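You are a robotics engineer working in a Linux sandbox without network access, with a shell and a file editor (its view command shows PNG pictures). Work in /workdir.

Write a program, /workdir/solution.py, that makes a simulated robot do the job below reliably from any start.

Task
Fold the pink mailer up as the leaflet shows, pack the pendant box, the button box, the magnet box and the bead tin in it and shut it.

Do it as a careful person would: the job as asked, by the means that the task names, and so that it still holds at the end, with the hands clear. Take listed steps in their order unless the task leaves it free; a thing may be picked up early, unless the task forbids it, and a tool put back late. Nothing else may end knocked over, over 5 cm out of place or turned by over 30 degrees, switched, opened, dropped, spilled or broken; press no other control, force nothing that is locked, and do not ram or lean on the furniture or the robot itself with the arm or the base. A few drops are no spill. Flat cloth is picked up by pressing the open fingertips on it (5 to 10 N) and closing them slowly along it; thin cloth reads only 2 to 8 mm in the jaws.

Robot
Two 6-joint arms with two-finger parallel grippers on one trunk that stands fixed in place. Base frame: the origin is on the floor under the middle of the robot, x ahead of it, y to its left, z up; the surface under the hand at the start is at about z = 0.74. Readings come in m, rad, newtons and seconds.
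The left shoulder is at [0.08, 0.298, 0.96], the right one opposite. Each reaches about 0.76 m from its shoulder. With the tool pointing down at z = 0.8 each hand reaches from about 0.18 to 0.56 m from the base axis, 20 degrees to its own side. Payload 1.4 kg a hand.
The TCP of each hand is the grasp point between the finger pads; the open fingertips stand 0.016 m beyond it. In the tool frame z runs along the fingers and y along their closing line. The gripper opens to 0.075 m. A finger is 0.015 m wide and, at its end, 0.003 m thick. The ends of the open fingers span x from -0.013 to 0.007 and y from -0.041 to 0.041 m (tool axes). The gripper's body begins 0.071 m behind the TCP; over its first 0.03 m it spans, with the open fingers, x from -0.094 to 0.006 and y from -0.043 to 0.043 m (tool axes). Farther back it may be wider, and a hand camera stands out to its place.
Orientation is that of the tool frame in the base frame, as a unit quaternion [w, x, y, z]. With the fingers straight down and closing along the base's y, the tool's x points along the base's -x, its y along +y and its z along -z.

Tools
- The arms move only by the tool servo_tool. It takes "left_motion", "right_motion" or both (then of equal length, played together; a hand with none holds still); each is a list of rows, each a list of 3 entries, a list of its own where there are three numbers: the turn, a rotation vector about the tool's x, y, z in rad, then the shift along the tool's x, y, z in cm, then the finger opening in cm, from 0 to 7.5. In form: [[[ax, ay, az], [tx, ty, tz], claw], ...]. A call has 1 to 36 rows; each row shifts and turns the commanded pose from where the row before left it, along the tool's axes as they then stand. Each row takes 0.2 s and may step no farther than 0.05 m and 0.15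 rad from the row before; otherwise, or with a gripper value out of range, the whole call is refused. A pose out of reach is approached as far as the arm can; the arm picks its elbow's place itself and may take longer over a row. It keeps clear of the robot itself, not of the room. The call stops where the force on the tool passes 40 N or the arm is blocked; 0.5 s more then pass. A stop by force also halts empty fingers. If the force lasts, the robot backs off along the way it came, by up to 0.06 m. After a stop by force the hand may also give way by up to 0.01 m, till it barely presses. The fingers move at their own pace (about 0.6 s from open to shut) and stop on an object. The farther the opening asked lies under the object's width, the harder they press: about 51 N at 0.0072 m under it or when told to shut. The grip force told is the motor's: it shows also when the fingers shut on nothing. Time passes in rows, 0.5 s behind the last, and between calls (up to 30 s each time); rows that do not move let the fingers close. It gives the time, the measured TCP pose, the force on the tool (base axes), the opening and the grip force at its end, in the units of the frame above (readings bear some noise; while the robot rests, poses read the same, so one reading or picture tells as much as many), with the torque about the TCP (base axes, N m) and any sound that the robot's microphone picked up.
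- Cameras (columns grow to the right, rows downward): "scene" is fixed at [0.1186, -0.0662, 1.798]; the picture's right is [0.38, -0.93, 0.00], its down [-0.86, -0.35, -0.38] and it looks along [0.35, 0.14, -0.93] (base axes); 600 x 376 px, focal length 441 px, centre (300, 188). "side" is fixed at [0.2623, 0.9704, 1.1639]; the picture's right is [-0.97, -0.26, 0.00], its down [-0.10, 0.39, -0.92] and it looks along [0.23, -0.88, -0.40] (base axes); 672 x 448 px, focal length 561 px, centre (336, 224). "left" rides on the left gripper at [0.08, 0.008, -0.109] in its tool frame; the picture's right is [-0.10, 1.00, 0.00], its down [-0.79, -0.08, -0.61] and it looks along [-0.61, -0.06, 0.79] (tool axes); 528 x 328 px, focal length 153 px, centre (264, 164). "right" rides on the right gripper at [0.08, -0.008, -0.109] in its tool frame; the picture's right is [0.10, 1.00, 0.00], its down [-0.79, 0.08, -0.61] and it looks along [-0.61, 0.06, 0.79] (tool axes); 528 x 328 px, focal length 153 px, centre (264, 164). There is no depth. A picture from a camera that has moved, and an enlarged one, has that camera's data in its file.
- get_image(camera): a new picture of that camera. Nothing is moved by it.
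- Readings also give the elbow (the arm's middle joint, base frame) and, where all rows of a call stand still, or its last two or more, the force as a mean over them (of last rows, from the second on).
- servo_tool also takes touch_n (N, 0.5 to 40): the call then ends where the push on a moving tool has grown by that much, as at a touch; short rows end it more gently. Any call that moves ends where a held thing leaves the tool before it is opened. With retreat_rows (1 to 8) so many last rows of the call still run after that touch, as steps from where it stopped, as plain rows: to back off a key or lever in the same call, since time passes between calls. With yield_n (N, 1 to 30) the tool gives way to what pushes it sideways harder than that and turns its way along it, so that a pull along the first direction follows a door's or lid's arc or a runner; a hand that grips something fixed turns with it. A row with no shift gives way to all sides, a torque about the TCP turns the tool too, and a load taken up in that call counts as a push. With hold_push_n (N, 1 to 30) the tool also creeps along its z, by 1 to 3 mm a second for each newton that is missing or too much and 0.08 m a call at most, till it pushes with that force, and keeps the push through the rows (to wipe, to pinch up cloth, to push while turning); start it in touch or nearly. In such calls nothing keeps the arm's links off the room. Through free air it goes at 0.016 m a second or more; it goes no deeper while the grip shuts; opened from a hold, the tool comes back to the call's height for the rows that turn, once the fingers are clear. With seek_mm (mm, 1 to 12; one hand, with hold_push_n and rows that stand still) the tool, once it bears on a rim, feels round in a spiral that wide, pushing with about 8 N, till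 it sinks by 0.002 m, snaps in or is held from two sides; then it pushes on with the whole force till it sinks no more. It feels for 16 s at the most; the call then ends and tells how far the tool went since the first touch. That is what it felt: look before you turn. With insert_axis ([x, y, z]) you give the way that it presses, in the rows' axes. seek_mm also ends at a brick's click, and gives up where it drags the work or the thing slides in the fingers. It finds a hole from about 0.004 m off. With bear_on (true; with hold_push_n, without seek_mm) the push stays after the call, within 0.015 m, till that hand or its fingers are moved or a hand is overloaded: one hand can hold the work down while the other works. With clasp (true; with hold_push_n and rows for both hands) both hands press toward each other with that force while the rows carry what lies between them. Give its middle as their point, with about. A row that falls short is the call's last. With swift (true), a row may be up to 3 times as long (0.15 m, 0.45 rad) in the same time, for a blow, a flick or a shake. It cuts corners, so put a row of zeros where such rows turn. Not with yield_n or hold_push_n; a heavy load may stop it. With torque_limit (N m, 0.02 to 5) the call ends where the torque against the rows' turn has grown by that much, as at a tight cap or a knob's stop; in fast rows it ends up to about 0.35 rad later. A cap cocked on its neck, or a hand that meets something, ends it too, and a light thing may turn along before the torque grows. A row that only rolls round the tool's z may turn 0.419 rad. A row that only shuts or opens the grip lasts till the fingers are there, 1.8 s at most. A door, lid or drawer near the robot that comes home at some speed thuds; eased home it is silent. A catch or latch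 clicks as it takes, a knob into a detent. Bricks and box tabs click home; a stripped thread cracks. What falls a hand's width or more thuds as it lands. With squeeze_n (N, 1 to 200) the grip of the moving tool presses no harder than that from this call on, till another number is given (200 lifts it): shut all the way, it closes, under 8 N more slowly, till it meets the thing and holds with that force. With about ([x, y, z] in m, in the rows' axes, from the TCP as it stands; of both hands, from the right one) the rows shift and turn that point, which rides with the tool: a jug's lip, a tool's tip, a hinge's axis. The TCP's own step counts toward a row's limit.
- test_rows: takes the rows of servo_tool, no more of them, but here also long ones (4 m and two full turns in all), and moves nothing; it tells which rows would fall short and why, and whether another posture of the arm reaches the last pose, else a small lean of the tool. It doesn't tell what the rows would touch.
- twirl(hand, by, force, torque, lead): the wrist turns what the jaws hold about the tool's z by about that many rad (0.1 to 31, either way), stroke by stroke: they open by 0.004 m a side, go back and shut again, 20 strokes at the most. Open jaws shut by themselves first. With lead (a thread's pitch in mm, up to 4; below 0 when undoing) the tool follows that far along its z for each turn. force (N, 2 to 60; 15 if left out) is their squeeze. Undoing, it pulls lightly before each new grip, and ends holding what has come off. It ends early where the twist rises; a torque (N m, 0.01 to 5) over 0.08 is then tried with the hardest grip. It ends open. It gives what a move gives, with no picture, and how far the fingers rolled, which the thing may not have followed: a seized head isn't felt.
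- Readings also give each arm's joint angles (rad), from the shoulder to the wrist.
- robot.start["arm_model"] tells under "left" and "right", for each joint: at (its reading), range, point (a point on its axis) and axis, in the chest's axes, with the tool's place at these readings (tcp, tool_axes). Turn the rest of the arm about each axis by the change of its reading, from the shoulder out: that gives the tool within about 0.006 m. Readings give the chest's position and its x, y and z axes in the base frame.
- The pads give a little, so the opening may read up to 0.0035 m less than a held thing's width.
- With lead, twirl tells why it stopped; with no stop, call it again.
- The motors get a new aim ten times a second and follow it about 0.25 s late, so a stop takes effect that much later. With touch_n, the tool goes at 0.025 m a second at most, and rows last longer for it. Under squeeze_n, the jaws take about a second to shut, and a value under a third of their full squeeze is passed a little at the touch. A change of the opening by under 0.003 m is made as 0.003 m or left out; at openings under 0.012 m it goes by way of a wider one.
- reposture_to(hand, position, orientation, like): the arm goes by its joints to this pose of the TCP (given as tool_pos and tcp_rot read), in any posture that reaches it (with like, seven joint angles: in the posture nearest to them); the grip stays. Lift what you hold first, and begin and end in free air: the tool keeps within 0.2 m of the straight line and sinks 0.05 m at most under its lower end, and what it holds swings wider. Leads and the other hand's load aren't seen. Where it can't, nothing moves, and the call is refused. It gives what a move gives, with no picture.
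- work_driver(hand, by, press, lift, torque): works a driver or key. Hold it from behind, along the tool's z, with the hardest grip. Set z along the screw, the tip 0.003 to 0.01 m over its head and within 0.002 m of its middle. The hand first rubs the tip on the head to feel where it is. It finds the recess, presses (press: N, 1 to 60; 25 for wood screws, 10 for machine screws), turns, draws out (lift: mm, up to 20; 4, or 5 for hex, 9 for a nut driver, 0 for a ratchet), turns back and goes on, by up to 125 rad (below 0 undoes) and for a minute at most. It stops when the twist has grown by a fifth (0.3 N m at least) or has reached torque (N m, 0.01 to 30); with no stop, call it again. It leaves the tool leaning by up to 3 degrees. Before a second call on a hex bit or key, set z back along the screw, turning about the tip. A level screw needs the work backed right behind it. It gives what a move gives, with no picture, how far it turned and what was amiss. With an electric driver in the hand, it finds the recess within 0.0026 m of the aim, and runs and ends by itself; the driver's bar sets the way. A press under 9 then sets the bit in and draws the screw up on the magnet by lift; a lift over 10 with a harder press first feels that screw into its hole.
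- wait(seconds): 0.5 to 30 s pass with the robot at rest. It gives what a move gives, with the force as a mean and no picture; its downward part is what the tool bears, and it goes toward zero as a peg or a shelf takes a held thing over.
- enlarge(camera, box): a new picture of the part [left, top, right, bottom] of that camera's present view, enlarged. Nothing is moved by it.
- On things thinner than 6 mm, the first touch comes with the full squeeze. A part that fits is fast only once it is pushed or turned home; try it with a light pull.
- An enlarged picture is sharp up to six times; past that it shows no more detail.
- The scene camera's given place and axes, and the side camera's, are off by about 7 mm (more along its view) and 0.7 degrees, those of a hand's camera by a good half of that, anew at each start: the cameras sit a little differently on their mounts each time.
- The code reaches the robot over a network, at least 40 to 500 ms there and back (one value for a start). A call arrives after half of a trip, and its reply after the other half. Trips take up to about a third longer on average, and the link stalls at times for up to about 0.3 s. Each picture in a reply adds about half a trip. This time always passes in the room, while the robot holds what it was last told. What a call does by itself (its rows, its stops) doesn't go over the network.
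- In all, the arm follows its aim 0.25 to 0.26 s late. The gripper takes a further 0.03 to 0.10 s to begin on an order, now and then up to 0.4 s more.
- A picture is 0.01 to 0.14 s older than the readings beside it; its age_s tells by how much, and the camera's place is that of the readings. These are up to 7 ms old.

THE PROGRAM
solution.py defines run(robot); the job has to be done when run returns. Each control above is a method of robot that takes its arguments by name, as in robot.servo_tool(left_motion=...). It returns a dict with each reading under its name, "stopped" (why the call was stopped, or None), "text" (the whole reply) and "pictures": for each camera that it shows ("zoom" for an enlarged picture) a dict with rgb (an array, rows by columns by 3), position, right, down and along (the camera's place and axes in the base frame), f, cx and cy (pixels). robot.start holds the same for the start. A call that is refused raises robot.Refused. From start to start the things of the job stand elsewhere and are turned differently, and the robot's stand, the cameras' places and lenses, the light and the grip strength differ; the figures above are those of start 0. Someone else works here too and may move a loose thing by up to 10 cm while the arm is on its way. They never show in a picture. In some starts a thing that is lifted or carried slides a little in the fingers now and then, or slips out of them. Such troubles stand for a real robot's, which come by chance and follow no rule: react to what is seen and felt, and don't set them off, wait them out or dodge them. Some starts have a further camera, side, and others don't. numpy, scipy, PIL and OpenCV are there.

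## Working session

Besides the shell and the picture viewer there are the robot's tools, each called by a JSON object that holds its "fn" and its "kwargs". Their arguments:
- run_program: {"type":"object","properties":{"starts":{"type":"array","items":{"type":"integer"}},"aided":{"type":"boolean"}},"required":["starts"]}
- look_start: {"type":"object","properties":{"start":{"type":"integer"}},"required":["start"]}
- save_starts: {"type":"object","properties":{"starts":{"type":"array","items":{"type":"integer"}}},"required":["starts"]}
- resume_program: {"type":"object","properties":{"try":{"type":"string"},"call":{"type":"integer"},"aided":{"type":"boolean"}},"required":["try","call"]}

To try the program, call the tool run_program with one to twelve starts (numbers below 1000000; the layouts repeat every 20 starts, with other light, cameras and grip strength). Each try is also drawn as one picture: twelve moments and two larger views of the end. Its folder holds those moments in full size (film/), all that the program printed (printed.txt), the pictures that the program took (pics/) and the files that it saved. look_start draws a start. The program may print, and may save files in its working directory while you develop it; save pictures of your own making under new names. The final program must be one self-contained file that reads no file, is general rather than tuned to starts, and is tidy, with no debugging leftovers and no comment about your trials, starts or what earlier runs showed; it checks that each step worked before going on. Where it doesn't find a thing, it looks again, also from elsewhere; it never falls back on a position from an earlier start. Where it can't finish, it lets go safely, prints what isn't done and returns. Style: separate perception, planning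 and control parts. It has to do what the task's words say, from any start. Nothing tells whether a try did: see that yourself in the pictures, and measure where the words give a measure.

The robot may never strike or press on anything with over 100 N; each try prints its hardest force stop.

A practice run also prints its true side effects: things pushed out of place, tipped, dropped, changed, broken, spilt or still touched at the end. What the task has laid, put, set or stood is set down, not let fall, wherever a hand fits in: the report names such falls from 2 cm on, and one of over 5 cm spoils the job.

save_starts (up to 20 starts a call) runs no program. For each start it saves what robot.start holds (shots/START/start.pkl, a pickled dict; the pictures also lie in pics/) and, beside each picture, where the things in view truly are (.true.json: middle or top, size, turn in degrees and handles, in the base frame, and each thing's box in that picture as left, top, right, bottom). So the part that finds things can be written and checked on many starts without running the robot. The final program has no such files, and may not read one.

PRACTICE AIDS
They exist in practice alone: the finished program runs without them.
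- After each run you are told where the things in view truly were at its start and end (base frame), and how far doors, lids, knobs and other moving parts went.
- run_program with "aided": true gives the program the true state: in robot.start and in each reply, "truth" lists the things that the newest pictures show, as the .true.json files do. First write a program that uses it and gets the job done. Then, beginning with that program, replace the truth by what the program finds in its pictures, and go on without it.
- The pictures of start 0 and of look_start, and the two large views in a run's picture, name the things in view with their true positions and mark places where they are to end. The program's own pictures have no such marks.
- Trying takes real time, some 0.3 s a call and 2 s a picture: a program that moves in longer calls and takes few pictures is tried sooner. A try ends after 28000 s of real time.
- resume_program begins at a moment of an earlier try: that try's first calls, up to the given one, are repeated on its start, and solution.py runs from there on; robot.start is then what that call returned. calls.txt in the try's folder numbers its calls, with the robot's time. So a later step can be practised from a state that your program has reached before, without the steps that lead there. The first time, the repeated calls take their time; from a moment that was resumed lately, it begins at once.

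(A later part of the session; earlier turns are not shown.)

```bash
cd /workdir; cat src/20_vision.py src/30_eyes.py
```

```text
# ----------------------------------------------------------------------------
# Perception
# ----------------------------------------------------------------------------

class View:
    """A picture with its camera. A hand's camera comes with the hand's pose as it was read."""

    def __init__(self, picture, name="scene", pose=None):
        self.name, self.pose = name, pose
        self.rgb = np.asarray(picture["rgb"], np.float32)
        self.f, self.centre = picture["f"], vec(picture["cx"], picture["cy"])
        self.given = rigid(np.c_[picture["right"], picture["down"], picture["along"]], 1000 * vec(*picture["position"]))
        self.camera = self.given
        self.joints = joints_for(name, pose)[0] if pose else None
        self.hidden = np.zeros(self.rgb.shape[:2], np.uint8)
        smooth = cv2.GaussianBlur(self.rgb, (0, 0), 0.8)
        red, green, blue = np.moveaxis(smooth, -1, 0)
        self.pink = (red + blue - 2 * green) / (red + green + blue + 60)

    def placed(self, errors, play=np.zeros(6)):
        """The camera's true pose, from the known errors and what this picture alone is off by."""
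        if self.pose is None:
            return nudge(errors[self.name] + play, self.given[:3, 3]) @ self.given
        mounted = self.given @ nudge(errors[self.name + " mount"], 0 * UP)
        return nudge(play, self.pose.p) @ misreading(self.name, self.joints, errors[self.name]) @ mounted

    def project(self, points, camera=None):
        camera = self.camera if camera is None else camera
        seen = (np.asarray(points, float) - camera[:3, 3]) @ camera[:3, :3]
        return self.centre + self.f * seen[..., :2] / np.maximum(seen[..., 2:], 1.0)

    def rays(self, pixels):
        flat = (np.asarray(pixels, float) - self.centre) / self.f
        return np.concatenate([flat, np.ones_like(flat[..., :1])], -1) @ self.camera[:3, :3].T

    def on_plane(self, pixels, z):
        rays = self.rays(pixels)
        return self.camera[:3, 3] + rays * ((z - self.camera[2, 3]) / rays[..., 2:])

    def sample(self, image, pixels, order=1, outside=0.0):
        """Pixel (i, j) covers the columns i to i + 1 and the rows j to j + 1."""
        return ndimage.map_coordinates(image, [pixels[..., 1] - 0.5, pixels[..., 0] - 0.5], order=order, cval=outside)

    def hide(self, solids, margin):
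        """Marks what these convex solids cover, widened by a margin in mm."""
        for corners in solids:
            depth = (corners - self.camera[:3, 3]) @ self.camera[:3, 2]
            if (depth > 15).sum() > 2:
                hull = cv2.convexHull(np.clip(self.project(corners[depth > 15]), -5000, 5000).astype(np.int32))
                cv2.fillConvexPoly(self.hidden, hull, 1)
                cv2.polylines(self.hidden, [hull], True, 1, int(np.clip(2 * margin * self.f / depth[depth > 15].mean(), 1, 60)))


def gripper_solids(hand, w):
    """Convex pieces of a gripper, in tool axes."""
    def block(*spans):
        return np.array(np.meshgrid(*spans), float).reshape(3, -1).T

    blade = ([(7, 0, 16), (-3, 0, 16), (7, 3, 16), (-3, 3, 16), (7, 0, -9), (-23, 0, -9), (7, 7, -9), (-23, 5, -9)],
             [(7, 0, -9), (-23, 0, -9), (7, 7, -9), (-23, 5, -9), (7, 0, -46), (-62, 0, -46), (7, 22, -46), (-62, 14, -46)],
             [(7, 0, -46), (-62, 0, -46), (7, 22, -46), (-62, 14, -46), (7, 0, -71), (7, 30, -71), (-92, 0, -58), (-92, 18, -71)])
    solids = [np.array(piece, float) * (1, f, 1) + (0, f * w / 2, 0) for f in (1, -1) for piece in blade]
    stalk = -8 * SIDE[hand]
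    return solids + [block((-90, 6), (-45, 45), (-88, -71)), block((-73, -15), (-29, 29), (-135, -88)),
                     block((-20, 85), (stalk - 6, stalk + 6), (-134, -120)), block((70, 106), (stalk - 14, stalk + 14), (-135, -105))]


def arm_solids(hand, pose):
    """Convex pieces of a whole arm, in the world."""
    def rod(a, b, radius):
        ring = np.array([(cos(t), sin(t), 0) for t in range(0, 360, 45)]) @ axes(vec(*b) - a, vec(3, 5, 8)).T * radius * 1.08
        return np.r_[ring + a, ring + b]

    frames = links(hand, joints_for(hand, pose)[0])
    rods = ((1, (0, 0, 0), (0, 0, 264), 34), (1, (0, -48, 264), (0, 48, 264), 34), (2, (0, 0, 0), (-60, 0, 55), 33),
            (2, (-60, 0, 45), (-60, 0, 245), 28), (3, (0, -35, 0), (0, 35, 0), 30), (3, (25, 0, -20), (25, 0, -55), 28),
            (3, (38, 0, -74), (92, 0, -74), 29), (4, (0, 0, 28), (0, 0, -36), 30))
    return ([apply(frames[link], rod(a, b, radius)) for link, a, b, radius in rods]
            + [apply(rigid(pose.R, pose.p), piece) for piece in gripper_solids(hand, pose.w)])


class Slab:
    """A panel as a convex solid, with points along the outlines of its two faces."""

    def __init__(self, name):
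        outline = PANELS[name].outline
        folds = [p for n, p in PANELS.items() if p.parent and name in (n, p.parent)]
        planes, pink, points, tangents = [(0, 0, 1, -BOARD), (0, 0, -1, 0)], [True, True], [], []
        for a, b in zip(outline, np.roll(outline, -1, 0)):
            along = unit(b - a)
            out = vec(along[1], -along[0])
            out *= np.sign(out @ (a - outline.mean(0)))
            planes.append((*out, 0, -out @ a))
            pink.append(any(abs(out @ p.outward) > 0.999 and abs((a - p.fold) @ p.outward) < 1 for p in folds))
            count = int(np.linalg.norm(b - a) / 5)
            for share in (np.arange(count) + 0.5) / max(count, 1):
                x, y = a + share * (b - a)
                if not (name == "front" and abs(x) < 13 and y < -RIM + 1 or name.endswith("inner") and abs(y) < 11):
                    points += [(x, y, 0), (x, y, BOARD)]
                    tangents += [(*along, 0)] * 2
        self.planes, self.pink = np.array(planes, float), np.array(pink)
        self.points, self.tangents = np.reshape(points, (-1, 3)), np.reshape(tangents, (-1, 3))


SLABS = {name: Slab(name) for name in PANELS}


def cast(frames, origin, rays):
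    """For each ray, the depth at which it meets the mailer and whether it meets a pink face there."""
    depth, pink = np.full(len(rays), np.inf), np.zeros(len(rays), bool)
    for name, slab in SLABS.items():
        R, p = frames[name][:3, :3], frames[name][:3, 3]
        rate = rays @ (R @ slab.planes[:, :3].T)
        rate[np.abs(rate) < 1e-9] = 1e-9
        crossing = -(slab.planes[:, :3] @ (R.T @ (origin - p)) + slab.planes[:, 3]) / rate
        entering = np.where(rate < 0, crossing, -np.inf)
        enter = entering.max(1)
        hit = (enter < np.where(rate > 0, crossing, np.inf).min(1)) & (enter > 0) & (enter < depth)
        depth[hit], pink[hit] = enter[hit], slab.pink[entering.argmax(1)[hit]]
    return depth, pink


OUTLINE_OWNER = np.array([name for name, slab in SLABS.items() for _ in slab.points])


def outline_points(frames, ahead=0.0):
    return np.concatenate([apply(frames[name], slab.points + ahead * slab.tangents) for name, slab in SLABS.items()])


def pink_borders(view, box):
    """The outline points at which the view should show pink ending: index, pixel, way out of the pink, pixels per mm."""
    frames = box.panel_frames()
    points = outline_points(frames)
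    pixels = view.project(points)
    tangents = view.project(outline_points(frames, 1.0)) - pixels
    length = np.linalg.norm(tangents, axis=1)
    depth = (points - view.camera[:3, 3]) @ view.camera[:3, 2]
    index = np.flatnonzero((depth > 25) & (length * depth / view.f > 0.25) & (view.sample(view.hidden, pixels, 0, 1) == 0))
    pixels, depth = pixels[index], depth[index]
    normals = tangents[index, ::-1] * (1, -1) / length[index, None]
    wide = np.maximum(1.5, 2.6 * view.f / depth)[:, None]
    sides = [cast(frames, view.camera[:3, 3], view.rays(pixels + step * normals)) for step in (-wide, -1.5, -0.3, 0.3, 1.5, wide)]
    far, pink = np.array([side[0] for side in sides]), np.array([side[1] for side in sides])
    slit = pink[0] & pink[5] & (np.abs(far[0] - depth) < 10) & (np.abs(far[5] - depth) < 10)
    keep = (np.minimum(far[2], far[3]) > depth - 6) & (pink[1] == pink[2]) & (pink[3] == pink[4]) & (pink[2] != pink[3]) & ~slit
    return index[keep], pixels[keep], (normals * np.where(pink[2], 1, -1)[:, None])[keep], view.f / depth[keep]


def find_steps(view, pixels, normals, reach):
    """Along each normal, within reach (pixels), the offset of the best fall from pink, and its strength."""
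    offsets = np.arange(-int(reach.max()) - 2, int(reach.max()) + 3)
    line = pixels[:, None] + offsets[:, None] * normals[:, None]
    across = normals[:, None, ::-1] * (1, -1)
    profile = sum(view.sample(view.pink, line + k * across) for k in (-1.5, 0, 1.5)) / 3
    fall = profile[:, :-2] - profile[:, 2:]
    fall[view.sample(view.hidden, line[:, 1:-1], 0, 1) > 0] = 0
    merit = np.minimum(fall, 0.08 + fall / 10) * np.exp(-(offsets[1:-1] / reach[:, None]) ** 2)
    merit[:, [0, -1]] = -1
    merit[:, 1:-1][(fall[:, 1:-1] < fall[:, :-2]) | (fall[:, 1:-1] < fall[:, 2:])] = -1
    rows, best = np.arange(len(pixels)), np.clip(merit.argmax(1), 1, fall.shape[1] - 2)
    before, peak, after = (fall[rows, best + k] for k in (-1, 0, 1))
    fine = np.clip((after - before) / np.maximum(2 * (2 * peak - before - after), 1e-6), -0.5, 0.5)
    found = offsets[1:-1][best] + fine
    return found, np.where(np.abs(found) <= reach, np.clip((peak - 0.012) / 0.03, 0, 1), 0)


class Fit:
    """Fits the mailer, and if asked the robot's errors, to the borders of the pink in some views.

    spread names the mailer's unknowns ("x", "y", "yaw" or a panel) with the standard deviations of their first
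    guesses. With doubt, the covariance of the errors that LEARNED lists, these are fitted too."""

    LEARNED = [("scene", k) for k in range(6)] + [(hand, k) for hand in HANDS for k in range(9)]
    PLAY = vec(1.2, 1.2, 1.0, 0.2, 0.2, 0.2)  # of a hand's camera, from picture to picture

    def __init__(self, box, views, errors, spread, doubt=None):
        self.start, self.views, self.known = box.copy(), views, errors
        spread = {**spread, **{(i, k): self.PLAY[k] for i, view in enumerate(views) if view.pose for k in range(6)}}
        self.names, self.prior = list(spread), np.diag(vec(*spread.values()) ** -2.0)
        if doubt is not None:
            self.names, self.prior = self.LEARNED + self.names, linalg.block_diag(np.linalg.inv(doubt), self.prior)
        self.values = np.zeros(len(self.names))

    def state(self, values):
        """The mailer, the errors, and each view's play."""
        box, errors = self.start.copy(), {name: known.copy() for name, known in self.known.items()}
        errors.update({i: np.zeros(6) for i in range(len(self.views))})
        for name, value in zip(self.names, values):
            if isinstance(name, tuple):
                errors[name[0]][name[1]] += value
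            elif name in box.folds:
                box.folds[name] += value
            elif name == "yaw":
                box.yaw += value
            else:
                box.origin["xyz".index(name)] += value
        return box, errors

    def measure(self, reach):
        """Looks for each border within reach (mm). Gives their outline indices, misses (pixels),
        tolerances, strengths, and how the misses change with the unknowns."""
        self.box, self.errors = self.state(self.values)
        points = outline_points(self.box.panel_frames())
        others = [self.state(self.values + 0.1 * e) for e in np.eye(len(self.names))]
        shifts = {k: outline_points(box.panel_frames()) for k, (box, _) in enumerate(others) if isinstance(self.names[k], str)}
        found = [(np.zeros(0, int), *np.zeros((3, 0)), np.zeros((0, len(self.names))))]
        for i, view in enumerate(self.views):
            view.camera = view.placed(self.errors, self.errors[i])
            index, pixels, normals, scale = pink_borders(view, self.box)
            if len(index):
                offsets, strength = find_steps(view, pixels, normals, np.clip(reach * scale, 2.5, 80))
                slopes = np.zeros((len(index), len(self.names)))
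                for k, (name, (_, errors)) in enumerate(zip(self.names, others)):
                    if k in shifts:
                        slopes[:, k] = ((view.project(shifts[k][index]) - pixels) * normals).sum(1) / 0.1
                    elif name[0] in (i, view.name):
                        slopes[:, k] = ((view.project(points[index], view.placed(errors, errors[i])) - pixels) * normals).sum(1) / 0.1
                found.append((index, -offsets, np.hypot(0.5, max(reach / 3, 0.8) * scale), strength, slopes))
        return [np.concatenate(part) for part in zip(*found)]

    def refine(self, reaches=(14, 10, 6, 4, 2.5, 2.5)):
        for reach in reaches:
            _, miss, noise, strength, slopes = self.measure(reach)
            step = np.zeros(len(self.names))
            for _ in range(5):
                trust = strength / (1 + ((miss + slopes @ step) / noise) ** 2) ** 2 / (2 * noise) ** 2
                normal = slopes.T @ (slopes * trust[:, None]) + self.prior
                step = -np.linalg.solve(normal, slopes.T @ (trust * miss) + self.prior @ self.values)
            self.values = self.values + step
        self.covariance = np.linalg.inv(normal)
        self.deviation = dict(zip(self.names, np.sqrt(np.diag(self.covariance))))
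        index, miss, noise, strength, _ = self.measure(2.5)
        good = strength * np.exp(-(miss / noise / 1.8) ** 2)
        self.agreement = {name: (good[OUTLINE_OWNER[index] == name].sum(), (OUTLINE_OWNER[index] == name).sum()) for name in PANELS}
        return self

    def score(self, names=PANELS):
        """The share of these panels' expected borders that were found."""
        good, count = np.reshape([self.agreement[name] for name in names], (-1, 2)).sum(0)
        return good / (count + 5)


def finger_outline(w):
    """Points along the open fingers' outline as their own camera sees it, and the outline's direction there."""
    corners = np.array([(6.7, 19.25, -42), (6.7, 6.3, -11), (6.7, 2.2, 14), (6.7, 0, 14), (-7.7, 0, 14), (-26.1, 0, -11), (-39.2, 0, -32)])
    sides = ((0, np.linspace(0.1, 0.85, 8)), (1, np.linspace(0.2, 0.85, 5)), (2, [0.5, 0.6]),
             (4, np.linspace(0.15, 0.9, 6)), (5, np.linspace(0.2, 0.9, 4)))
    points = np.array([corners[k] + t * (corners[k + 1] - corners[k]) for k, shares in sides for t in shares]) + (0, w / 2, 0)
    along = np.array([unit(corners[k + 1] - corners[k]) for k, shares in sides for _ in shares])
    return np.r_[points, points * (1, -1, 1)], np.r_[along, along * (-1, 1, -1)]


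def fit_mount(views):
    """How a hand's camera sits off its given place, from where it shows the open fingers."""
    view, mount = views[0], np.zeros(6)
    light = cv2.GaussianBlur(np.mean([v.rgb.max(2) for v in views], 0), (0, 0), 0.6)
    points, along = finger_outline(view.pose.w)
    in_tool = np.linalg.inv(rigid(view.pose.R, view.pose.p)) @ view.given

    def seen(values, ahead=0):
        return view.project(points + ahead * along, in_tool @ nudge(values, 0 * UP))

    for reach in (10, 6, 3, 2.5):
        normals = np.array([unit(t[::-1] * (-1, 1)) for t in seen(mount, 1) - seen(mount)])
        offsets = np.arange(-reach, reach + 0.01, 0.25)
        profile = view.sample(light, seen(mount)[:, None] + offsets[:, None] * normals[:, None])
        rise = profile[:, 4:] - profile[:, :-4]
        found = seen(mount) + offsets[2:-2][rise.argmax(1), None] * normals
        strength = np.clip((rise.max(1) - 6) / 12, 0, 1)
        mount = optimize.least_squares(lambda m: np.r_[((seen(m) - found) * normals).sum(1) * strength / 0.5, m / (2, 2, 5, 0.3, 0.3, 0.3)],
                                       mount, loss="soft_l1").x
    return mount


class Plan:
    """The table as seen from straight above, in cells of some mm: rows along x, columns along y."""

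    def __init__(self, cell):
        self.cell, self.low = cell, vec(-50, -700)
        x, y = np.meshgrid(np.arange(-50, 950, cell), np.arange(-700, 750, cell), indexing="ij")
        self.places = np.stack([x, y], -1) + cell / 2

    def draw(self, view, image, z=TABLE):
        """A picture's values in each cell, and whether the view shows the cell."""
        pixels = view.project(np.concatenate([self.places, np.full_like(self.places[..., :1], z)], -1))
        layers = [view.sample(layer, pixels) for layer in np.moveaxis(np.atleast_3d(image), -1, 0)]
        return np.squeeze(np.stack(layers, -1)), view.sample(view.hidden, pixels, 0, 1) == 0


def search_blank(view):
    """Where the flat blank's shape best matches the pink in a view of the whole table."""
    plan, best, half = Plan(5.0), (-np.inf, None), 70
    pink, shown = plan.draw(view, view.pink)
    votes = (np.clip((pink - np.median(pink[shown]) - 0.05) / 0.025, -1, 1) * shown).astype(np.float32)
    votes = np.pad(votes, half)
    for yaw in range(-180, 180, 3):
        shape = np.zeros((2 * half + 1, 2 * half + 1), np.float32)
        for panel in PANELS.values():
            cells = panel.outline @ turn(yaw * UP)[:2, :2].T / plan.cell + half
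            cv2.fillPoly(shape, [np.round(cells[:, ::-1] * 8).astype(np.int32)], 1, shift=3)
        match = cv2.matchTemplate(votes, shape, cv2.TM_CCORR)
        if match.max() > best[0]:
            best = match.max(), Mailer((*plan.places[np.unravel_index(match.argmax(), match.shape)], TABLE), yaw)
    return best[1]


class Eyes:
    """Takes the pictures, learns the errors of the cameras and the arms, and follows the mailer."""

    def __init__(self, arms):
        self.arms, self.errors = arms, arms.errors
        start = arms.robot.start["pictures"]
        self.errors["scene"] = np.zeros(6)
        self.doubt = np.diag(vec(5, 5, 8, 0.5, 0.5, 0.5, *[7, 7, 4, 0.6, 1, 1, 1.8, 1.8, 2] * 2) ** 2)
        self.whole = View(start["scene"])
        self.open_hand = {hand: [View(start[hand], hand, arms.as_read(hand))] for hand in HANDS}
        for hand in HANDS:
            self.errors[hand + " mount"] = fit_mount(self.open_hand[hand])

    def prepare(self, picture, name):
        """A view with its camera set right and the arms hidden."""
        view = View(picture, name, self.arms.as_read(name) if name in HANDS else None)
        view.camera = view.placed(self.errors)
        for hand in HANDS:
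            solids = arm_solids(hand, self.arms.pose(hand))
            view.hide(solids[8:16] if hand == name else solids, 3 if hand == name else 10)
        return view

    def take(self, name):
        return self.prepare(self.arms.call("get_image", camera=name)["pictures"][name], name)

    def close_up(self, points, margin=30):
        """An enlarged view of these points by the scene camera."""
        height, width = self.whole.hidden.shape
        corners = np.concatenate([points + margin * vec(x, y, 0) for x in (-1, 1) for y in (-1, 1)])
        pixels = self.whole.project(corners, self.whole.placed(self.errors))
        low, high = np.clip([pixels.min(0), pixels.max(0)], 0, (width, height)).astype(int).tolist()
        return self.prepare(self.arms.call("enlarge", camera="scene", box=low + high)["pictures"]["zoom"], "scene")

    def views(self, box, hands=HANDS):
        return [self.close_up(outline_points(box.panel_frames()))] + [self.take(hand) for hand in hands]

    def find_flat(self, box=None):
        """The flat blank, or None. Each sight of it also tells more about the errors."""
        for guess in (box, None) if box else (None,):
            guess = guess or search_blank(self.take("scene"))
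            views = self.views(guess)
            fit = Fit(guess, views, self.errors, {"x": 25, "y": 25, "yaw": 5}, self.doubt).refine((30, 20, 14, 10, 6, 4, 2.5, 2.5))
            seen(self, fit)
            if fit.score() > 0.5:
                self.errors.update({name: fit.errors[name] for name in ("scene",) + HANDS})
                self.doubt = fit.covariance[:len(self.doubt), :len(self.doubt)]
                return fit.box
        return None

    def follow(self, box, spread):
        views = self.views(box)
        fit = Fit(box, views, self.errors, {"x": 10, "y": 10, "yaw": 3, **spread}).refine((20, 14, 10, 6, 4, 2.5, 2.5))
        seen(self, fit)
        return fit.box
```

```bash
cd /workdir; cat dev/devx.py dev/mk.sh dev/lg.sh dev/chk.py dev/dry.py dev/mont.py dev/card.py dev/model.py
```

```text
# ---- development aids
import os, sys, glob, pickle, builtins, time
np.set_printoptions(precision=1,suppress=True,linewidth=220)
def log(*a):
    if os.environ.get('DRY'): builtins.print(*a); return
    with open('log.txt','a') as f: builtins.print(*a,file=f)
def startno():
    m=re.search(r'start(\d+)',os.getcwd()); return int(m.group(1)) if m else int(os.environ.get('START',16))
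TN={'front wall':'front','back wall':'back','lid':'lid','tuck flap':'tuck'}
for _h in HANDS: TN.update({_h+' front ear':_h+' front ear',_h+' back ear':_h+' back ear',_h+' lid wing':_h+' wing',_h+' outer wall':_h+' outer',_h+' wall top':_h+' top',_h+' inner wall':_h+' inner'})
def short(n): return {'front':'FW','back':'BW','lid':'LID','tuck':'TK'}.get(n) or ''.join(w[0] for w in n.split()).upper()
class Spy:
    """wraps the robot: keeps truth, counts calls, records"""
    def __init__(s,robot):
        s.r=robot; s.start=robot.start; s.Refused=robot.Refused; s.n=0; s.things={}; s.fresh={}; s.rec=[]; s.note(robot.start); s.last=robot.start
    def note(s,r):
        if r.get('truth'):
            s.fresh={t['name']:t for t in r['truth']}; s.things.update(s.fresh)
    def folds(s,fresh=True): return {TN[n[12:]]:t['now'] for n,t in (s.fresh if fresh else s.things).items() if 'now' in t and n[12:] in TN}
    def __getattr__(s,name):
        def f(**k):
            r=getattr(s.r,name)(**k); s.n+=1; s.note(r)
            if 'time' in r: s.last=r
            extra=[l for l in r['text'].split('\n') if l and not re.match(r'(time|left_|right_|chest|left joints|right joints|stops so far|picture|camera)',l) and 'changed by as much' not in l]
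            if extra and name not in('get_image','enlarge'): log('   [%d]'%s.n,' / '.join(extra)[:260])
            return r
        return f
def truth(s):
    """true base pose in my frame"""
    m=s.fresh.get('pink mailer')
    if not m: return None
    G=s.__dict__.get('gauge',np.eye(4)); return apply(G,np.array(m['centre'])*1000),m['yaw']+np.degrees(np.arctan2(G[1,0],G[0,0])),m['tilt']
def say(job,tag,*hands):
    if os.environ.get('DRY'): return
    s=job.arms.robot; a=job.arms; o='%d t%.0f %s'%(s.n,a.reading['time'],tag); b=job.box; M=b.frame()[:3,:3]
    I=lambda v:','.join('%d'%x for x in np.round(v))
    for h in hands:
        f=0
        if isinstance(h,tuple): h,f=h
        p=a.pose(h); o+=' |%s %s lag %s F %s'%(h[0],I(b.local(fingertip(p,f))),I(a.lag(h)@M),I(a.force(h)@M))+(' w%.0f'%p.w if p.w>2 else '')
    m=truth(s)
    if m:
        d=b.local(m[0]); dy=wrap(m[1]-b.yaw)
        if np.abs(d[:2]).max()>1.5 or abs(dy)>.6 or m[2]: o+=' |box %s %+.0f t%s'%(I(d),dy,m[2])
    seen=s.__dict__.setdefault('said',{}); ch={n:v for n,v in s.folds().items() if abs(v-seen.get(n,0))>1.5}; seen.update(ch)
    log(o,'|',' '.join('%s=%.0f'%(short(n),v) for n,v in ch.items()))
def seen(eyes,fit):
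    s=eyes.arms.robot; m=s.fresh.get('pink mailer'); b=fit.box; o='   see %d (%.0f,%.0f,%.1f) sc %.2f'%(s.n,*b.origin[:2],b.yaw,fit.score())
    if m and 'scene' in [n[0] for n in fit.names]:
        s.gauge=b.frame()@np.linalg.inv(Mailer((m['centre'][0]*1000,m['centre'][1]*1000,TABLE),m['yaw']).frame())
    elif m: t=truth(s); o+=' miss %s %.1f'%(b.local(t[0])[:2],wrap(t[1]-b.yaw))
    T=s.folds(False)
    o+=' '+' '.join('%s=%.0f/%.0f'%(short(n),v,T.get(n,0)) for n,v in b.folds.items() if (n in fit.names and abs(v)>3) or abs(v-T.get(n,0))>3)
    log(o)
    s.looks=s.__dict__.get('looks',0)+1
    pickle.dump(dict(views=[dict(rgb=v.rgb.astype(np.uint8),f=v.f,centre=v.centre,given=v.given,name=v.name,pose=v.pose and tuple(v.pose),hidden=np.packbits(v.hidden)) for v in fit.views],errors=fit.known,
        start=(fit.start.origin,fit.start.yaw,fit.start.folds),truth=truth(s),folds=T,things=s.things,gauge=s.__dict__.get('gauge')),open('see_%03d.pkl'%s.n,'wb'))
def tipped(job,a): job.tipped=a
def moving(job,*names): job.moving=names
def snap(job,X=(0,0,50),size=450,cam='side'):
    s=job.arms.robot
    if os.environ.get('DRY'): return s.snap(job)
    if 'cams' not in s.__dict__: s.cams=dict(s.start['pictures'])
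    if cam not in s.cams or cam in HANDS: 
        try: s.cams[cam]=s.get_image(camera=cam)['pictures'][cam]
        except s.Refused: return snap(job,X,size,'scene')
        if cam in HANDS: return
    p=s.cams[cam]; d=job.box.world(X)/1000-p['position']; z=d@p['along']; H,W=p['rgb'].shape[:2]
    u=np.array([p['cx']+p['f']*(d@p['right'])/z,p['cy']+p['f']*(d@p['down'])/z]); hh=min(H/2,size/2000*p['f']/z); hw=hh*W/H
    u=np.clip(u,[hw,hh],[W-hw,H-hh]); s.enlarge(camera=cam,box=[int(u[0]-hw),int(u[1]-hh),int(u[0]+hw),int(u[1]+hh)])
def checkpoint(job,tag):
    s=job.arms.robot
    if os.environ.get('DRY'): log('== ',tag); return
    st=dict(tag=tag,n=s.n,time=job.arms.reading['time'],told={h:tuple(v) for h,v in job.arms.told.items()},errors=job.arms.errors,doubt=job.eyes.doubt,gauge=s.__dict__.get('gauge'),whole=job.eyes.whole.__dict__,box=job.box and (job.box.origin,job.box.yaw,job.box.folds),things=s.things,said=s.__dict__.get('said',{}),
            cams={k:v for k,v in s.__dict__.get('cams',s.start['pictures']).items() if k in('side','scene')},extra={k:v for k,v in job.__dict__.items() if k in('items','scene')})
    pickle.dump(st,open('ck_%03d_%s_t%.2f.pkl'%(s.n,tag,st['time']),'wb')); log('== checkpoint',tag,'call',s.n,'t%.0f'%st['time'])
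def begin(robot):
    s=Spy(robot); t=robot.start['time']
    if t<1: return Job(s),None
    best=None
    for f in sorted(glob.glob('/workdir/runs/*_start%d/ck_*.pkl'%startno()),reverse=True):
        tt=float(f.split('_t')[-1][:-4])
        if best is None or abs(tt-t)<abs(best[0]-t)-1e-6: best=tt,f
    st=pickle.load(open(best[1],'rb')); assert abs(st['time']-t)<2.5,(st['time'],t)
    job=Job.__new__(Job); a=job.arms=Arms(s); a.errors=st['errors']; a.told={h:Pose(*v) for h,v in st['told'].items()}
    e=job.eyes=Eyes.__new__(Eyes); e.arms=a; e.errors=a.errors; e.doubt=st['doubt']; e.whole=View.__new__(View); e.whole.__dict__.update(st['whole'])
    job.box=Mailer(*st['box']); s.things={**st['things'],**s.things}; s.said=st['said']; s.cams=st['cams']; s.n=st['n']; s.gauge=st['gauge']; job.__dict__.update(st['extra'])
    log('resumed at',st['tag'],st['n']); return job,st['tag']
def stages(job,at,steps):
    names=[n for n,f in steps]; stop=open('/workdir/dev/stop').read().strip() if not os.environ.get('DRY') else ''
    for n,f in steps[names.index(at) if at else 0:]:
        checkpoint(job,n)
        if n==stop: return
        f()
    checkpoint(job,'end')
def loadsee(f):
    d=pickle.load(open(f,'rb')); V=[]
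    for x in d['views']:
        v=View(dict(rgb=x['rgb'],f=x['f'],cx=x['centre'][0],cy=x['centre'][1],right=x['given'][:3,0],down=x['given'][:3,1],along=x['given'][:3,2],position=x['given'][:3,3]/1000),x['name'],x['pose'] and Pose(*x['pose']))
        v.hidden=np.unpackbits(x['hidden'])[:v.hidden.size].reshape(v.hidden.shape); v.camera=v.placed(d['errors']); V.append(v)
    d['views']=V; d['start']=Mailer(*d['start']); return d
def overlay(view,box,scale=1):
    img=np.ascontiguousarray(np.clip(view.rgb,0,255).astype(np.uint8)[...,::-1]); img[view.hidden>0]=img[view.hidden>0]*.6+np.array([60,0,0])
    img=cv2.resize(img,None,fx=scale,fy=scale,interpolation=cv2.INTER_CUBIC)
    i,px,n,d=pink_borders(view,box)
    if len(i):
        o,w=find_steps(view,px,n,np.clip(2.5*d,2.5,80))
        for p,oo,ww,dd in zip(px,o,w,d): cv2.circle(img,tuple(((p*scale-.5)*16).astype(int)),20,(0,255,0) if ww>.4 and abs(oo)<1.8*np.hypot(.5,.8*dd) else (255,0,0),-1,cv2.LINE_AA,4)
    return img
def loadpic(f):
    import json; from PIL import Image
    d=json.load(open(f[:-4]+'.json')); d['rgb']=np.array(Image.open(f).convert('RGB')); return d
def sheet(ims,cols,out='/workdir/pics/m.png'):
    H=max(i.shape[0] for i in ims); W=max(i.shape[1] for i in ims); ims=[np.pad(i,((0,H-i.shape[0]),(0,W-i.shape[1]),(0,0))) for i in ims]; ims+=[ims[0]*0]*(-len(ims)%cols)
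    cv2.imwrite(out,np.vstack([np.hstack(ims[i:i+cols]) for i in range(0,len(ims),cols)]))
#!/bin/bash
# mk.sh [main] -> solution.py (development build)
cd /workdir; cat src/[0-8]*.py dev/devx.py ${1:-dev/main.py} > solution.py; python3 -m py_compile solution.py
#!/bin/bash
# lg.sh [from-stage] : logs of the newest run
cd /workdir/runs; n=$(ls | tail -1 | cut -d_ -f1)
for d in ${n}_start*; do echo "#### $d"; if [ -n "$1" ]; then sed -n "/checkpoint $1/,\$p" $d/log.txt; else cat $d/log.txt; fi | sed 's/hand out of reach, approached as far as the arm can/OOR/; s/== checkpoint/==/' | cut -c1-200; done
"""design checks: chk(tag, box, left=pose, right=pose, touch=[panels the fingers may touch])"""
import os,sys; os.environ['DRY']='1'; sys.path[:0]=['/workdir','/workdir/dev']
import numpy as np, cv2, card as C, model as M, solution as S
from solution import *
from dry import KEY
SHOTS=[]
def FF(box):
    T0=box.frame().copy(); T0[:3,3]/=1000; return C.frames({KEY[n]:v for n,v in box.folds.items()},T0)
def chk(tag,box,show=False,lim=8,**P):
    F=FF(box); o=str(tag); B={}
    for h,p in P.items():
        q,m=S.joints_for(h,p); B[h]=M.bodies(h,np.radians(q),p.w/1000)
        o+=' |%s'%h[0]
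        if m<15: o+=' IK%.0f(J%d)'%(m,np.argmin(np.minimum(q-S.JOINT_LOW,S.JOINT_HIGH-q))+1)
        lo=C.lowest([b for b in B[h] if b[0] not in('f+','f-')])
        if lo[0]<.77: o+=' low%.0f'%((lo[0]-.74)*1000)
        lo=C.lowest([b for b in B[h] if b[0] in('f+','f-')])
        if lo[0]<.748: o+=' flow%.0f'%((lo[0]-.74)*1000)
        pts=np.vstack([M.ap(T,s.P) for k,s,T in B[h] if k!='upper']); d=np.maximum(pts[:,0]-.13,np.maximum(.80-pts[:,2],pts[:,2]-.87)).min()*1000
        if d<60: o+=' STAND%.0f'%d
        for grp,l in (([b for b in B[h] if b[0] in('f+','f-')],lim/2),([b for b in B[h] if b[0] not in('f+','f-')],lim*1.5)):
            for n,v in C.clear(grp,F).items():
                if v[0]*1000<l: o+=' %s:%s=%.0f'%(n,v[1],v[0]*1000)
    if len(B)==2:
        d=M.dist(B['left'],B['right'])
        if d[0]<.045: o+=' | gap %.0f %s %s'%(d[0]*1000,d[1],d[2])
    print(o)
    if show: SHOTS.append(({h:(p.p/1000,p.R,p.w/1000) for h,p in P.items()},F))
def draw(which='fs',W=330,H=270):
    im=[C.views(P,F,which,W=W,H=H) for P,F in SHOTS]; k=max(1,4//len(which))
    im+=[im[0]*0]*(-len(im)%k); cv2.imwrite('/workdir/pics/m.png',np.vstack([np.hstack(im[i:i+k]) for i in range(0,len(im),k)]))
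"""dry.py x y yaw [from] : runs solution.py on an ideal robot and reports reach / clearance problems"""
import os,sys; os.environ['DRY']='1'
sys.path[:0]=['/workdir','/workdir/dev']
import numpy as np, cv2, builtins
import card as C, model as M, solution as S
from scipy.spatial.transform import Rotation as Rot
KEY={'front':'FW','back':'BW','lid':'L','tuck':'TF'}
for h in S.HANDS:
    k=h[0].upper(); KEY.update({h+' front ear':k+'FE',h+' back ear':k+'BE',h+' wing':k+'LW',h+' outer':k+'OW',h+' top':k+'WT',h+' inner':k+'IW'})
def F_of(job):
    box=job.box; t=job.__dict__.get('tipped',0); f=dict(box.folds)
    T0=box.frame()@S.nudge(S.vec(0,0,0,0,t,0),S.vec(241,0,0)); T0[:3,3]/=1000
    return C.frames({KEY[n]:v for n,v in f.items()},T0)
def below(names): return [KEY[n] for n in KEY if any(m==n or m in (S.PANELS[n].parent,S.PANELS[S.PANELS[n].parent].parent,'back'*(n=='tuck' or 'wing' in n)) for m in names)]
def report(P,job):
    out={}; B={}; F=F_of(job); skip=below(job.__dict__.get('moving',()))
    for h,p in P.items():
        q,m=S.joints_for(h,p); B[h]=M.bodies(h,np.radians(q),p.w/1000)
        out[h[0]+' ik']=(m-6,'%.0f J%d'%(m,np.argmin(np.minimum(q-S.JOINT_LOW,S.JOINT_HIGH-q))+1))
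        lo=C.lowest([b for b in B[h] if b[0] not in('f+','f-')]); out[h[0]+' low']=((lo[0]-.74)*1000-25,'%.0f %s'%((lo[0]-.74)*1000,lo[1]))
        pts=np.vstack([M.ap(T,s.P) for k,s,T in B[h] if k not in('upper',)]); d=np.maximum(pts[:,0]-.13,np.maximum(.80-pts[:,2],pts[:,2]-.87)).min()*1000
        out[h[0]+' stand']=(d-50,'%.0f'%d)
        for n,v in C.clear(B[h],F).items():
            if n in skip or (v[1] in('f+','f-') and np.abs(F[n][2,2])>.99): continue
            out['%s %s'%(h[0],n)]=(v[0]*1000-5,'%.0f %s'%(v[0]*1000,v[1]))
    d=M.dist(B['left'],B['right']); out['gap']=(d[0]*1000-15,'%.0f %s %s'%(d[0]*1000,d[1],d[2]))
    return out
class Fake:
    class Refused(Exception): pass
    def __init__(s,x,y,yaw):
        s.P={'left':S.Pose(S.vec(290,269,951),S.TOOL_DOWN,75.),'right':S.Pose(S.vec(303,-385,950),S.TOOL_DOWN,75.)}; s.t=0; s.job=None; s.shots=[]; s.on=True
        s.start=s.reply(); s.start['truth']=[dict(name='pink mailer',centre=[x,y,.741],yaw=yaw,tilt=0)]; s.start['pictures']={}
    def reply(s,stopped=None):
        r=dict(time=s.t,text='',stopped=stopped)
        for h,p in s.P.items():
            x,y,z,w=Rot.from_matrix(p.R).as_quat(); low=min(S.fingertip(p,f)[2] for f in(1,-1))
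            r.update({h+'_tool_pos':(p.p+S.UP*max(0,740-low))/1000,h+'_tcp_rot':[w,x,y,z],h+'_grip_width':p.w/1000,h+'_contact_force':[0,0,0]})
        return r
    def wait(s,seconds): s.t+=seconds; return s.reply()
    def real(s): return {h:p._replace(p=p.p+S.UP*max(0,740-min(S.fingertip(p,f)[2] for f in(1,-1)))) for h,p in s.P.items()}
    def servo_tool(s,left_motion=None,right_motion=None,touch_n=None,**k):
        mo={h:m for h,m in(('left',left_motion),('right',right_motion)) if m}; n=len(next(iter(mo.values()))); worst={}; stopped=None; s.t+=.8
        for i in range(n):
            s.t+=.2
            for h,m in mo.items():
                p=s.P[h]; p=S.Pose(p.p+p.R@np.array(m[i][1])*10,p.R@S.turn(np.degrees(m[i][0])),m[i][2]*10)
                low=min(S.fingertip(p,f)[2] for f in(1,-1))
                if touch_n and low<741.5: p=p._replace(p=p.p+S.UP*(741.5-low)); stopped='row %d'%(i+1)
                s.P[h]=p
            if s.on and (i%2==1 or i==n-1 or stopped):
                for key,v in report(s.real(),s.job).items():
                    if v[0]<0 and v[0]<worst.get(key,(0,))[0]: worst[key]=(v[0],v[1]+'@%d/%d'%(i+1,n))
            if stopped: break
        seen=s.__dict__.setdefault('seen',{}); worst={k:v for k,v in worst.items() if v[0]<seen.get(k,3)-3}; seen.update({k:v[0] for k,v in worst.items()})
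        if worst:
            f=sys._getframe()
            while f and (f.f_code.co_name in('servo_tool','f','call','play','move','go','shift','touch_down','settle')): f=f.f_back
            builtins.print('  !%s:%d'%(f.f_code.co_name,f.f_lineno),'; '.join('%s %s'%(k,v[1]) for k,v in worst.items()))
        return s.reply(stopped)
    def snap(s,job):
        if s.on: s.shots.append(({h:(p.p/1000,p.R,p.w/1000) for h,p in s.real().items()},F_of(job)))
if __name__=='__main__':
    x,y,yaw=map(float,sys.argv[1:4]); r=Fake(x,y,yaw); only=sys.argv[4].split(',') if len(sys.argv)>4 else None
    S.say=lambda *a:None; S.snap=lambda job,*a,**k:r.snap(job)
    def ck(job,tag):
        job.moving=()
        r.on=only is None or tag in only; r.seen={}
        if r.on: builtins.print('==',tag,'t%.0f'%r.t)
    S.checkpoint=ck
    class E:
        def __init__(s,a): pass
        def find_flat(s,box=None): return box
        def follow(s,box,*a,**k): return box
    S.Eyes=E; init=S.Job.__init__
    def new(self,*a): init(self,*a); r.job=self; self.box=S.Mailer((x,y,740),yaw)
    S.Job.__init__=new
    S.run(r); builtins.print('time',round(r.t))
    if len(sys.argv)>5:
        im=[C.views(P,F,sys.argv[5],W=330,H=270) for P,F in r.shots]; k=max(1,4//len(sys.argv[5]))
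        im+=[im[0]*0]*(-len(im)%k); cv2.imwrite('/workdir/pics/m.png',np.vstack([np.hstack(im[i:i+k]) for i in range(0,len(im),k)]))
#!/usr/bin/env python3
"""mont.py out cols scale files..."""
import sys
from PIL import Image, ImageDraw
import os
def mont(out, cols, scale, files):
    ims=[Image.open(f).convert('RGB') for f in files]
    ims=[i.resize((int(i.width*scale),int(i.height*scale)),Image.LANCZOS) for i in ims]
    w=max(i.width for i in ims); h=max(i.height for i in ims)
    rows=(len(ims)+cols-1)//cols
    W=Image.new('RGB',(w*cols,h*rows))
    for k,i in enumerate(ims):
        d=ImageDraw.Draw(i); t=os.path.basename(files[k])[:-4]
        d.rectangle([0,0,7*len(t)+4,12],fill=(0,0,0)); d.text((2,0),t,fill=(255,255,0))
        W.paste(i,((k%cols)*w,(k//cols)*h))
    W.save(out)
if __name__=='__main__':
    mont(sys.argv[1],int(sys.argv[2]),float(sys.argv[3]),sys.argv[4:])
from model import *
def mir(P,sx=1,sy=1): return [(sx*x,sy*y) for x,y in P]
def sym(P): return P+mir(P,-1)[::-1]
def symy(P): return P+mir(P,1,-1)[::-1]
EAR=[(81,55),(123,55),(127,59),(127,110.5),(103,125),(81,127)]
WING=[(73,223.5),(140,198.5),(140,174.5),(127,160),(116.5,150),(98,138.5),(82,133),(73,131.5)]
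# name: parent, hinge point, outward direction, outline
PAN={'B':(None,None,None,sym([(83.2,-51.5),(83.2,51.5)])),
 'FW':('B',(0,-51.5),(0,-1),sym([(80.5,-51.5),(80.5,-128.8)])),
 'BW':('B',(0,51.5),(0,1),sym([(80.5,51.5),(80.5,128.8)])),
 'L':('BW',(0,128.8),(0,1),sym([(72.7,128.8),(72.7,228)])),
 'TF':('L',(0,228),(0,1),sym([(67.5,228),(67.5,281),(66,289),(61.6,295),(55,299.5),(47.5,301)]))}
for n,s in(('L',-1),('R',1)):
    PAN[n+'FE']=('FW',(s*79.8,0),(s,0),mir(EAR,s,-1)); PAN[n+'BE']=('BW',(s*79.8,0),(s,0),mir(EAR,s))
    PAN[n+'LW']=('L',(s*72,0),(s,0),mir(WING,s))
    PAN[n+'OW']=('B',(s*83.2,0),(s,0),mir(symy([(83.2,53),(160.3,53)]),s))
    PAN[n+'WT']=(n+'OW',(s*160.3,0),(s,0),mir(symy([(160.3,53),(167.1,49)]),s))
    PAN[n+'IW']=(n+'WT',(s*167.1,0),(s,0),mir(symy([(167.1,48.7),(241.5,46),(241.5,9),(245,9)]),s))
def frames(ang,T0=np.eye(4)):
    F={}
    for n,(par,p,d,_) in PAN.items():
        if par is None: F[n]=T0; continue
        R=rv(np.array([d[1],-d[0],0])*rad(ang.get(n,0))); c=np.array([p[0],p[1],1.5])/1000
        F[n]=F[par]@T(R,c-R@c)
    return F
def _grid(P,step=4):
    P=np.array(P,float); o=[a+(b-a)*t for a,b in zip(P,np.roll(P,-1,0)) for t in np.linspace(0,1,int(np.linalg.norm(b-a)/2)+2)]
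    o+=[(x,y) for x in np.arange(P[:,0].min(),P[:,0].max(),step) for y in np.arange(P[:,1].min(),P[:,1].max(),step) if cv2.pointPolygonTest(P.astype(np.float32),(float(x),float(y)),False)>0]
    return np.c_[np.array(o),np.full(len(o),1.5)]/1000
GRID={n:_grid(v[3]) for n,v in PAN.items()}
def clear(B,F,only=None):
    """distance from the arm's bodies to each panel's surface"""
    o={}
    for n in (only or F):
        P=ap(F[n],GRID[n]); best=(.05,None)
        for k,s,Tb in B:
            Q=ap(np.linalg.inv(Tb),P); Q=Q[np.linalg.norm(Q-s.c,axis=1)<s.r+.05]
            if len(Q): best=min(best,(float(s.sd(Q).min())-.0015,k),key=lambda t:t[0])
        o[n]=best
    return o
def lowest(B): return min((float(ap(Tb,s.P)[:,2].min()),k) for k,s,Tb in B)
def cam(pos,at,f=700,W=600,H=450,up=(0,0,1)):
    a=unit(np.array(at)-pos); r=unit(np.cross(a,up)); return dict(position=np.array(pos,float),along=a,right=r,down=np.cross(a,r),f=f,cx=W/2,cy=H/2,size=(H,W))
def render(c,arms,F,extra=()):
    H,W=c['size']; img=np.full((H,W,3),235,np.uint8); Z=np.full((H,W),1e9)
    tris=[]
    for polys,col in arms+list(extra):
        for p in polys: tris+=[(t,col) for t in p[ConvexHull(p).simplices]]
    for n,Tn in F.items():
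        P=np.array(PAN[n][3],float); p=ap(Tn,np.r_[np.c_[P,np.zeros(len(P))],np.c_[P,np.full(len(P),3)]]/1000)
        tris+=[(t,(170,150,255) if n[-1]!='E' else (120,170,255)) for t in p[ConvexHull(p).simplices]]
    for t,col in tris:
        d=(t-c['position'])@c['along']
        if d.min()<.02: continue
        u=proj(c,t); x0,y0=np.maximum(np.floor(u.min(0)).astype(int),0); x1,y1=np.minimum(np.ceil(u.max(0)).astype(int)+1,(W,H))
        A=np.r_[u.T,np.ones((1,3))]
        if x1<=x0 or y1<=y0 or abs(np.linalg.det(A))<1e-6: continue
        X,Y=np.meshgrid(np.arange(x0,x1),np.arange(y0,y1)); b=np.stack([X,Y,np.ones_like(X)],-1)@np.linalg.inv(A).T
        z=1/np.maximum(b@(1/d),1e-9); m=(b.min(-1)>=-1e-6)&(z<Z[y0:y1,x0:x1])
        nn=unit(np.cross(t[1]-t[0],t[2]-t[0])); Z[y0:y1,x0:x1][m]=z[m]
        img[y0:y1,x0:x1][m]=np.array(col)*(.45+.55*abs(nn@unit([.3,.5,.8])))
    e=(np.abs(np.diff(Z,axis=0,prepend=Z[:1]))>.006)|(np.abs(np.diff(Z,axis=1,prepend=Z[:,:1]))>.006); img[e]=30
    return img
def views(poses,F,which='fs',W=420,H=340):
    arms=[(arm(h,ik(h,p,R)[0],w),(230,170,120) if h=='left' else (130,220,130)) for h,(p,R,w) in poses.items()]
    c=F['B'][:3,3]+[0,0,.09]; V={'f':(-.9,0,.25),'s':(0,.9,.15),'r':(0,-.9,.15),'t':(-.02,0,1),'b':(.9,0,.3),'d':(-.6,.5,.5)}
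    return np.hstack([render(cam(c+V[k],c,f=W*1.9,W=W,H=H),arms,F) for k in which])
def place(x,y,yaw=-90): return T(rz(rad(yaw)),(x,y,.74))
def pose(T0,X,z,x,w=0,f=0):
    """tool pose with the tip (of finger f=+-1, or the middle) at X (mm, mailer frame)"""
    R=frame(T0[:3,:3]@np.array(z,float),T0[:3,:3]@np.array(x,float))
    return ap(T0,np.array(X)/1000)-R@[.002,f*w/2,.016],R,w
def check(tag,F,**P):
    o=tag; B={}
    for h,(p,R,w) in P.items():
        q,m=ik(h,p,R); B[h]=bodies(h,q,w); c=clear(B[h],F); lo=lowest([b for b in B[h] if b[0] not in('f+','f-')])
        o+=' | %s ik %.2f(J%d) low %.0f %s'%(h[0],m,np.argmin(np.minimum(q-LO,HI-q))+1,(lo[0]-.74)*1000,' '.join('%s:%s=%.0f'%(n,v[1],v[0]*1000) for n,v in c.items() if v[0]<.008))
    if len(B)==2: d=dist(B['left'],B['right']); o+=' | gap %.0f %s %s'%(d[0]*1000,d[1],d[2])
    print(o)
import sys; sys.path.insert(0,'/workdir/dev')
from lib0 import *
from scipy.spatial import ConvexHull
import cv2
def T(R=np.eye(3),p=(0,0,0)):
    M=np.eye(4); M[:3,:3]=R; M[:3,3]=p; return M
def ap(M,P): return np.asarray(P)@M[:3,:3].T+M[:3,3]
def box(x0,x1,y0,y1,z0,z1): return np.array([[x,y,z] for x in(x0,x1) for y in(y0,y1) for z in(z0,z1)])/1000
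def cyl(a,b,r,n=12):
    a=np.array(a,float);b=np.array(b,float); d=unit(b-a); u=unit(np.cross(d,[.3,.5,.81])); v=np.cross(d,u)
    c=[r*(np.cos(t)*u+np.sin(t)*v) for t in np.arange(n)*2*np.pi/n]
    return np.array([p+k for p in(a,b) for k in c])/1000
def fk(hand,q):
    Y=T(rz(q[0]),(0.06,0.3*SIDE[hand],0.96)); U=Y@T(ry(q[1]),(0.02,0,0)); F=U@T(ry(q[2]),(0,0,.264))
    J4=F@T(ry(q[3]-np.pi),(-.06,0,.245)); J5=J4@T(rx(q[4]),(0,0,-.074)); Rt=rz(q[5])@R0
    return dict(upper=U,fore=F,j4=J4,j5=J5,tool=J5@T(Rt,Rt@[0.044,0,0.1663]))
def finger(s,w):
    """convex pieces of one finger (mm), inner face at y=s*w/2"""
    P=[[(7,0,16),(-3,0,16),(7,3,16),(-3,3,16),(7,0,-9),(-23,0,-9),(7,7,-9),(-23,5,-9)],
       [(7,0,-9),(-23,0,-9),(7,7,-9),(-23,5,-9),(7,0,-46),(-62,0,-46),(7,22,-46),(-62,14,-46)],
       [(7,0,-46),(-62,0,-46),(7,22,-46),(-62,14,-46),(7,0,-71),(7,30,-71),(-92,0,-58),(-92,18,-58),(-92,0,-71),(-92,18,-71)]]
    return [(np.array(p,float)*[1,s,1]+[0,s*w*500,0])/1000 for p in P]
def parts(hand,w):
    s=SIDE[hand]
    out=[('upper',cyl((0,0,0),(0,0,264),32)),('upper',cyl((0,-48,264),(0,48,264),33)),
     ('fore',cyl((0,0,0),(-60,0,55),33)),('fore',cyl((-60,0,45),(-60,0,245),26)),('fore',cyl((-60,-35,245),(-60,35,245),30)),
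     ('j4',cyl((0,-33,0),(0,33,0),29)),('j4',box(0,50,-25,25,-50,-25)),('j4',cyl((38,0,-74),(92,0,-74),29)),('j5',cyl((0,0,28),(0,0,-36),30)),
     ('tool',cyl((-44,0,-135),(-44,0,-88),29)),('tool',box(-90,6,-45,45,-88,-71)),('tool',box(-90,-72,-15,15,-110,-88)),
     ('tool',cyl((-20,0,-128),(85,8*s,-125),6,6)),('tool',cyl((82,8*s,-112),(94,8*s,-128),14,6))]
    for k in(1,-1): out+=[('tool',p) for p in finger(k,w)]
    return out
def arm(hand,q,w):
    f=fk(hand,q); return [ap(f[l],p) for l,p in parts(hand,w)]
def draw(img,pic,polys,col=(0,255,0)):
    for p in polys:
        if ((p-pic['position'])@pic['along']).min()<.01: continue
        u=cv2.convexHull((proj(pic,p)*16).astype(np.int32)); cv2.polylines(img,[u],True,col,1,cv2.LINE_AA,4)
    return img

from scipy import ndimage
class Solid:
    """signed distance grid and surface points of a set of convex pieces"""
    def __init__(s,polys,h=.002,pad=.05,step=.006):
        A=np.vstack(polys); s.lo=A.min(0)-pad; s.h=h; n=np.ceil((A.max(0)+pad-s.lo)/h).astype(int)+1
        G=np.stack(np.meshgrid(*[s.lo[i]+h*np.arange(n[i]) for i in range(3)],indexing='ij'),-1).astype(np.float32)
        d=np.full(n,1.,np.float32); pts=[]
        for p in polys:
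            H=ConvexHull(p); E=np.unique(H.equations.round(6),axis=0).astype(np.float32); dd=np.full(n,-1.,np.float32)
            for e in E: dd=np.maximum(dd,G@e[:3]+e[3])
            d=np.minimum(d,dd)
            for t in p[H.simplices]:
                k=int(np.ceil(max(np.linalg.norm(t[i]-t[i-1]) for i in range(3))/step*1.5))
                pts+=[(t[0]*i+t[1]*j+t[2]*(k-i-j))/k for i in range(k+1) for j in range(k+1-i)]
        e=ndimage.distance_transform_edt(d>h/2)*h; s.d=np.where(d>3*h,np.maximum(d,e),d).astype(np.float32); s.pad=pad
        pts=np.vstack([A,np.array(pts)]); pts=pts[s.sd(pts)>-.0015]
        _,i=np.unique(np.round(pts/step).astype(int),axis=0,return_index=True); s.P=np.vstack([A,pts[i]]); s.c=(A.min(0)+A.max(0))/2; s.r=np.linalg.norm(A-s.c,axis=1).max()
    def sd(s,P): return np.minimum(ndimage.map_coordinates(s.d,((P-s.lo)/s.h).T,order=1,cval=s.pad),s.pad)
def _solids():
    f='/tmp/solids.pkl'
    if os.path.exists(f) and os.path.getmtime(f)>os.path.getmtime('/workdir/dev/model.py'): return pickle.load(open(f,'rb'))
    P=parts('left',0)[:-6]; S={k:Solid([p for l,p in P if l==k],h=.003 if k in('upper','fore') else .002) for k in('upper','fore','j4','j5','tool')}
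    S['toolR']=Solid([p for l,p in parts('right',0)[:-6] if l=='tool'])
    S['f+']=Solid(finger(1,0),h=.0015,step=.003); S['f-']=Solid(finger(-1,0),h=.0015,step=.003)
    pickle.dump(S,open(f,'wb')); return S
_S=None
def bodies(hand,q,w):
    global _S
    if _S is None: _S=_solids()
    f=fk(hand,q); o=[(k,_S[k+'R' if k=='tool' and hand=='right' else k],f[k]) for k in('upper','fore','j4','j5','tool')]
    return o+[('f+',_S['f+'],f['tool']@T(p=(0,w/2,0))),('f-',_S['f-'],f['tool']@T(p=(0,-w/2,0)))]
def dist(A,B):
    best=(.05,None,None)
    for na,a,Ta in A:
        for nb,b,Tb in B:
            if np.linalg.norm(ap(Ta,a.c)-ap(Tb,b.c))-a.r-b.r>best[0]: continue
            d=b.sd(ap(np.linalg.inv(Tb)@Ta,a.P)).min() if len(a.P)<len(b.P) else a.sd(ap(np.linalg.inv(Ta)@Tb,b.P)).min()
            if d<best[0]: best=(float(d),na,nb)
    return best
def gap(L,R):
    return dist(bodies('left',ik('left',L[0],L[1])[0],L[2]),bodies('right',ik('right',R[0],R[1])[0],R[2]))
```

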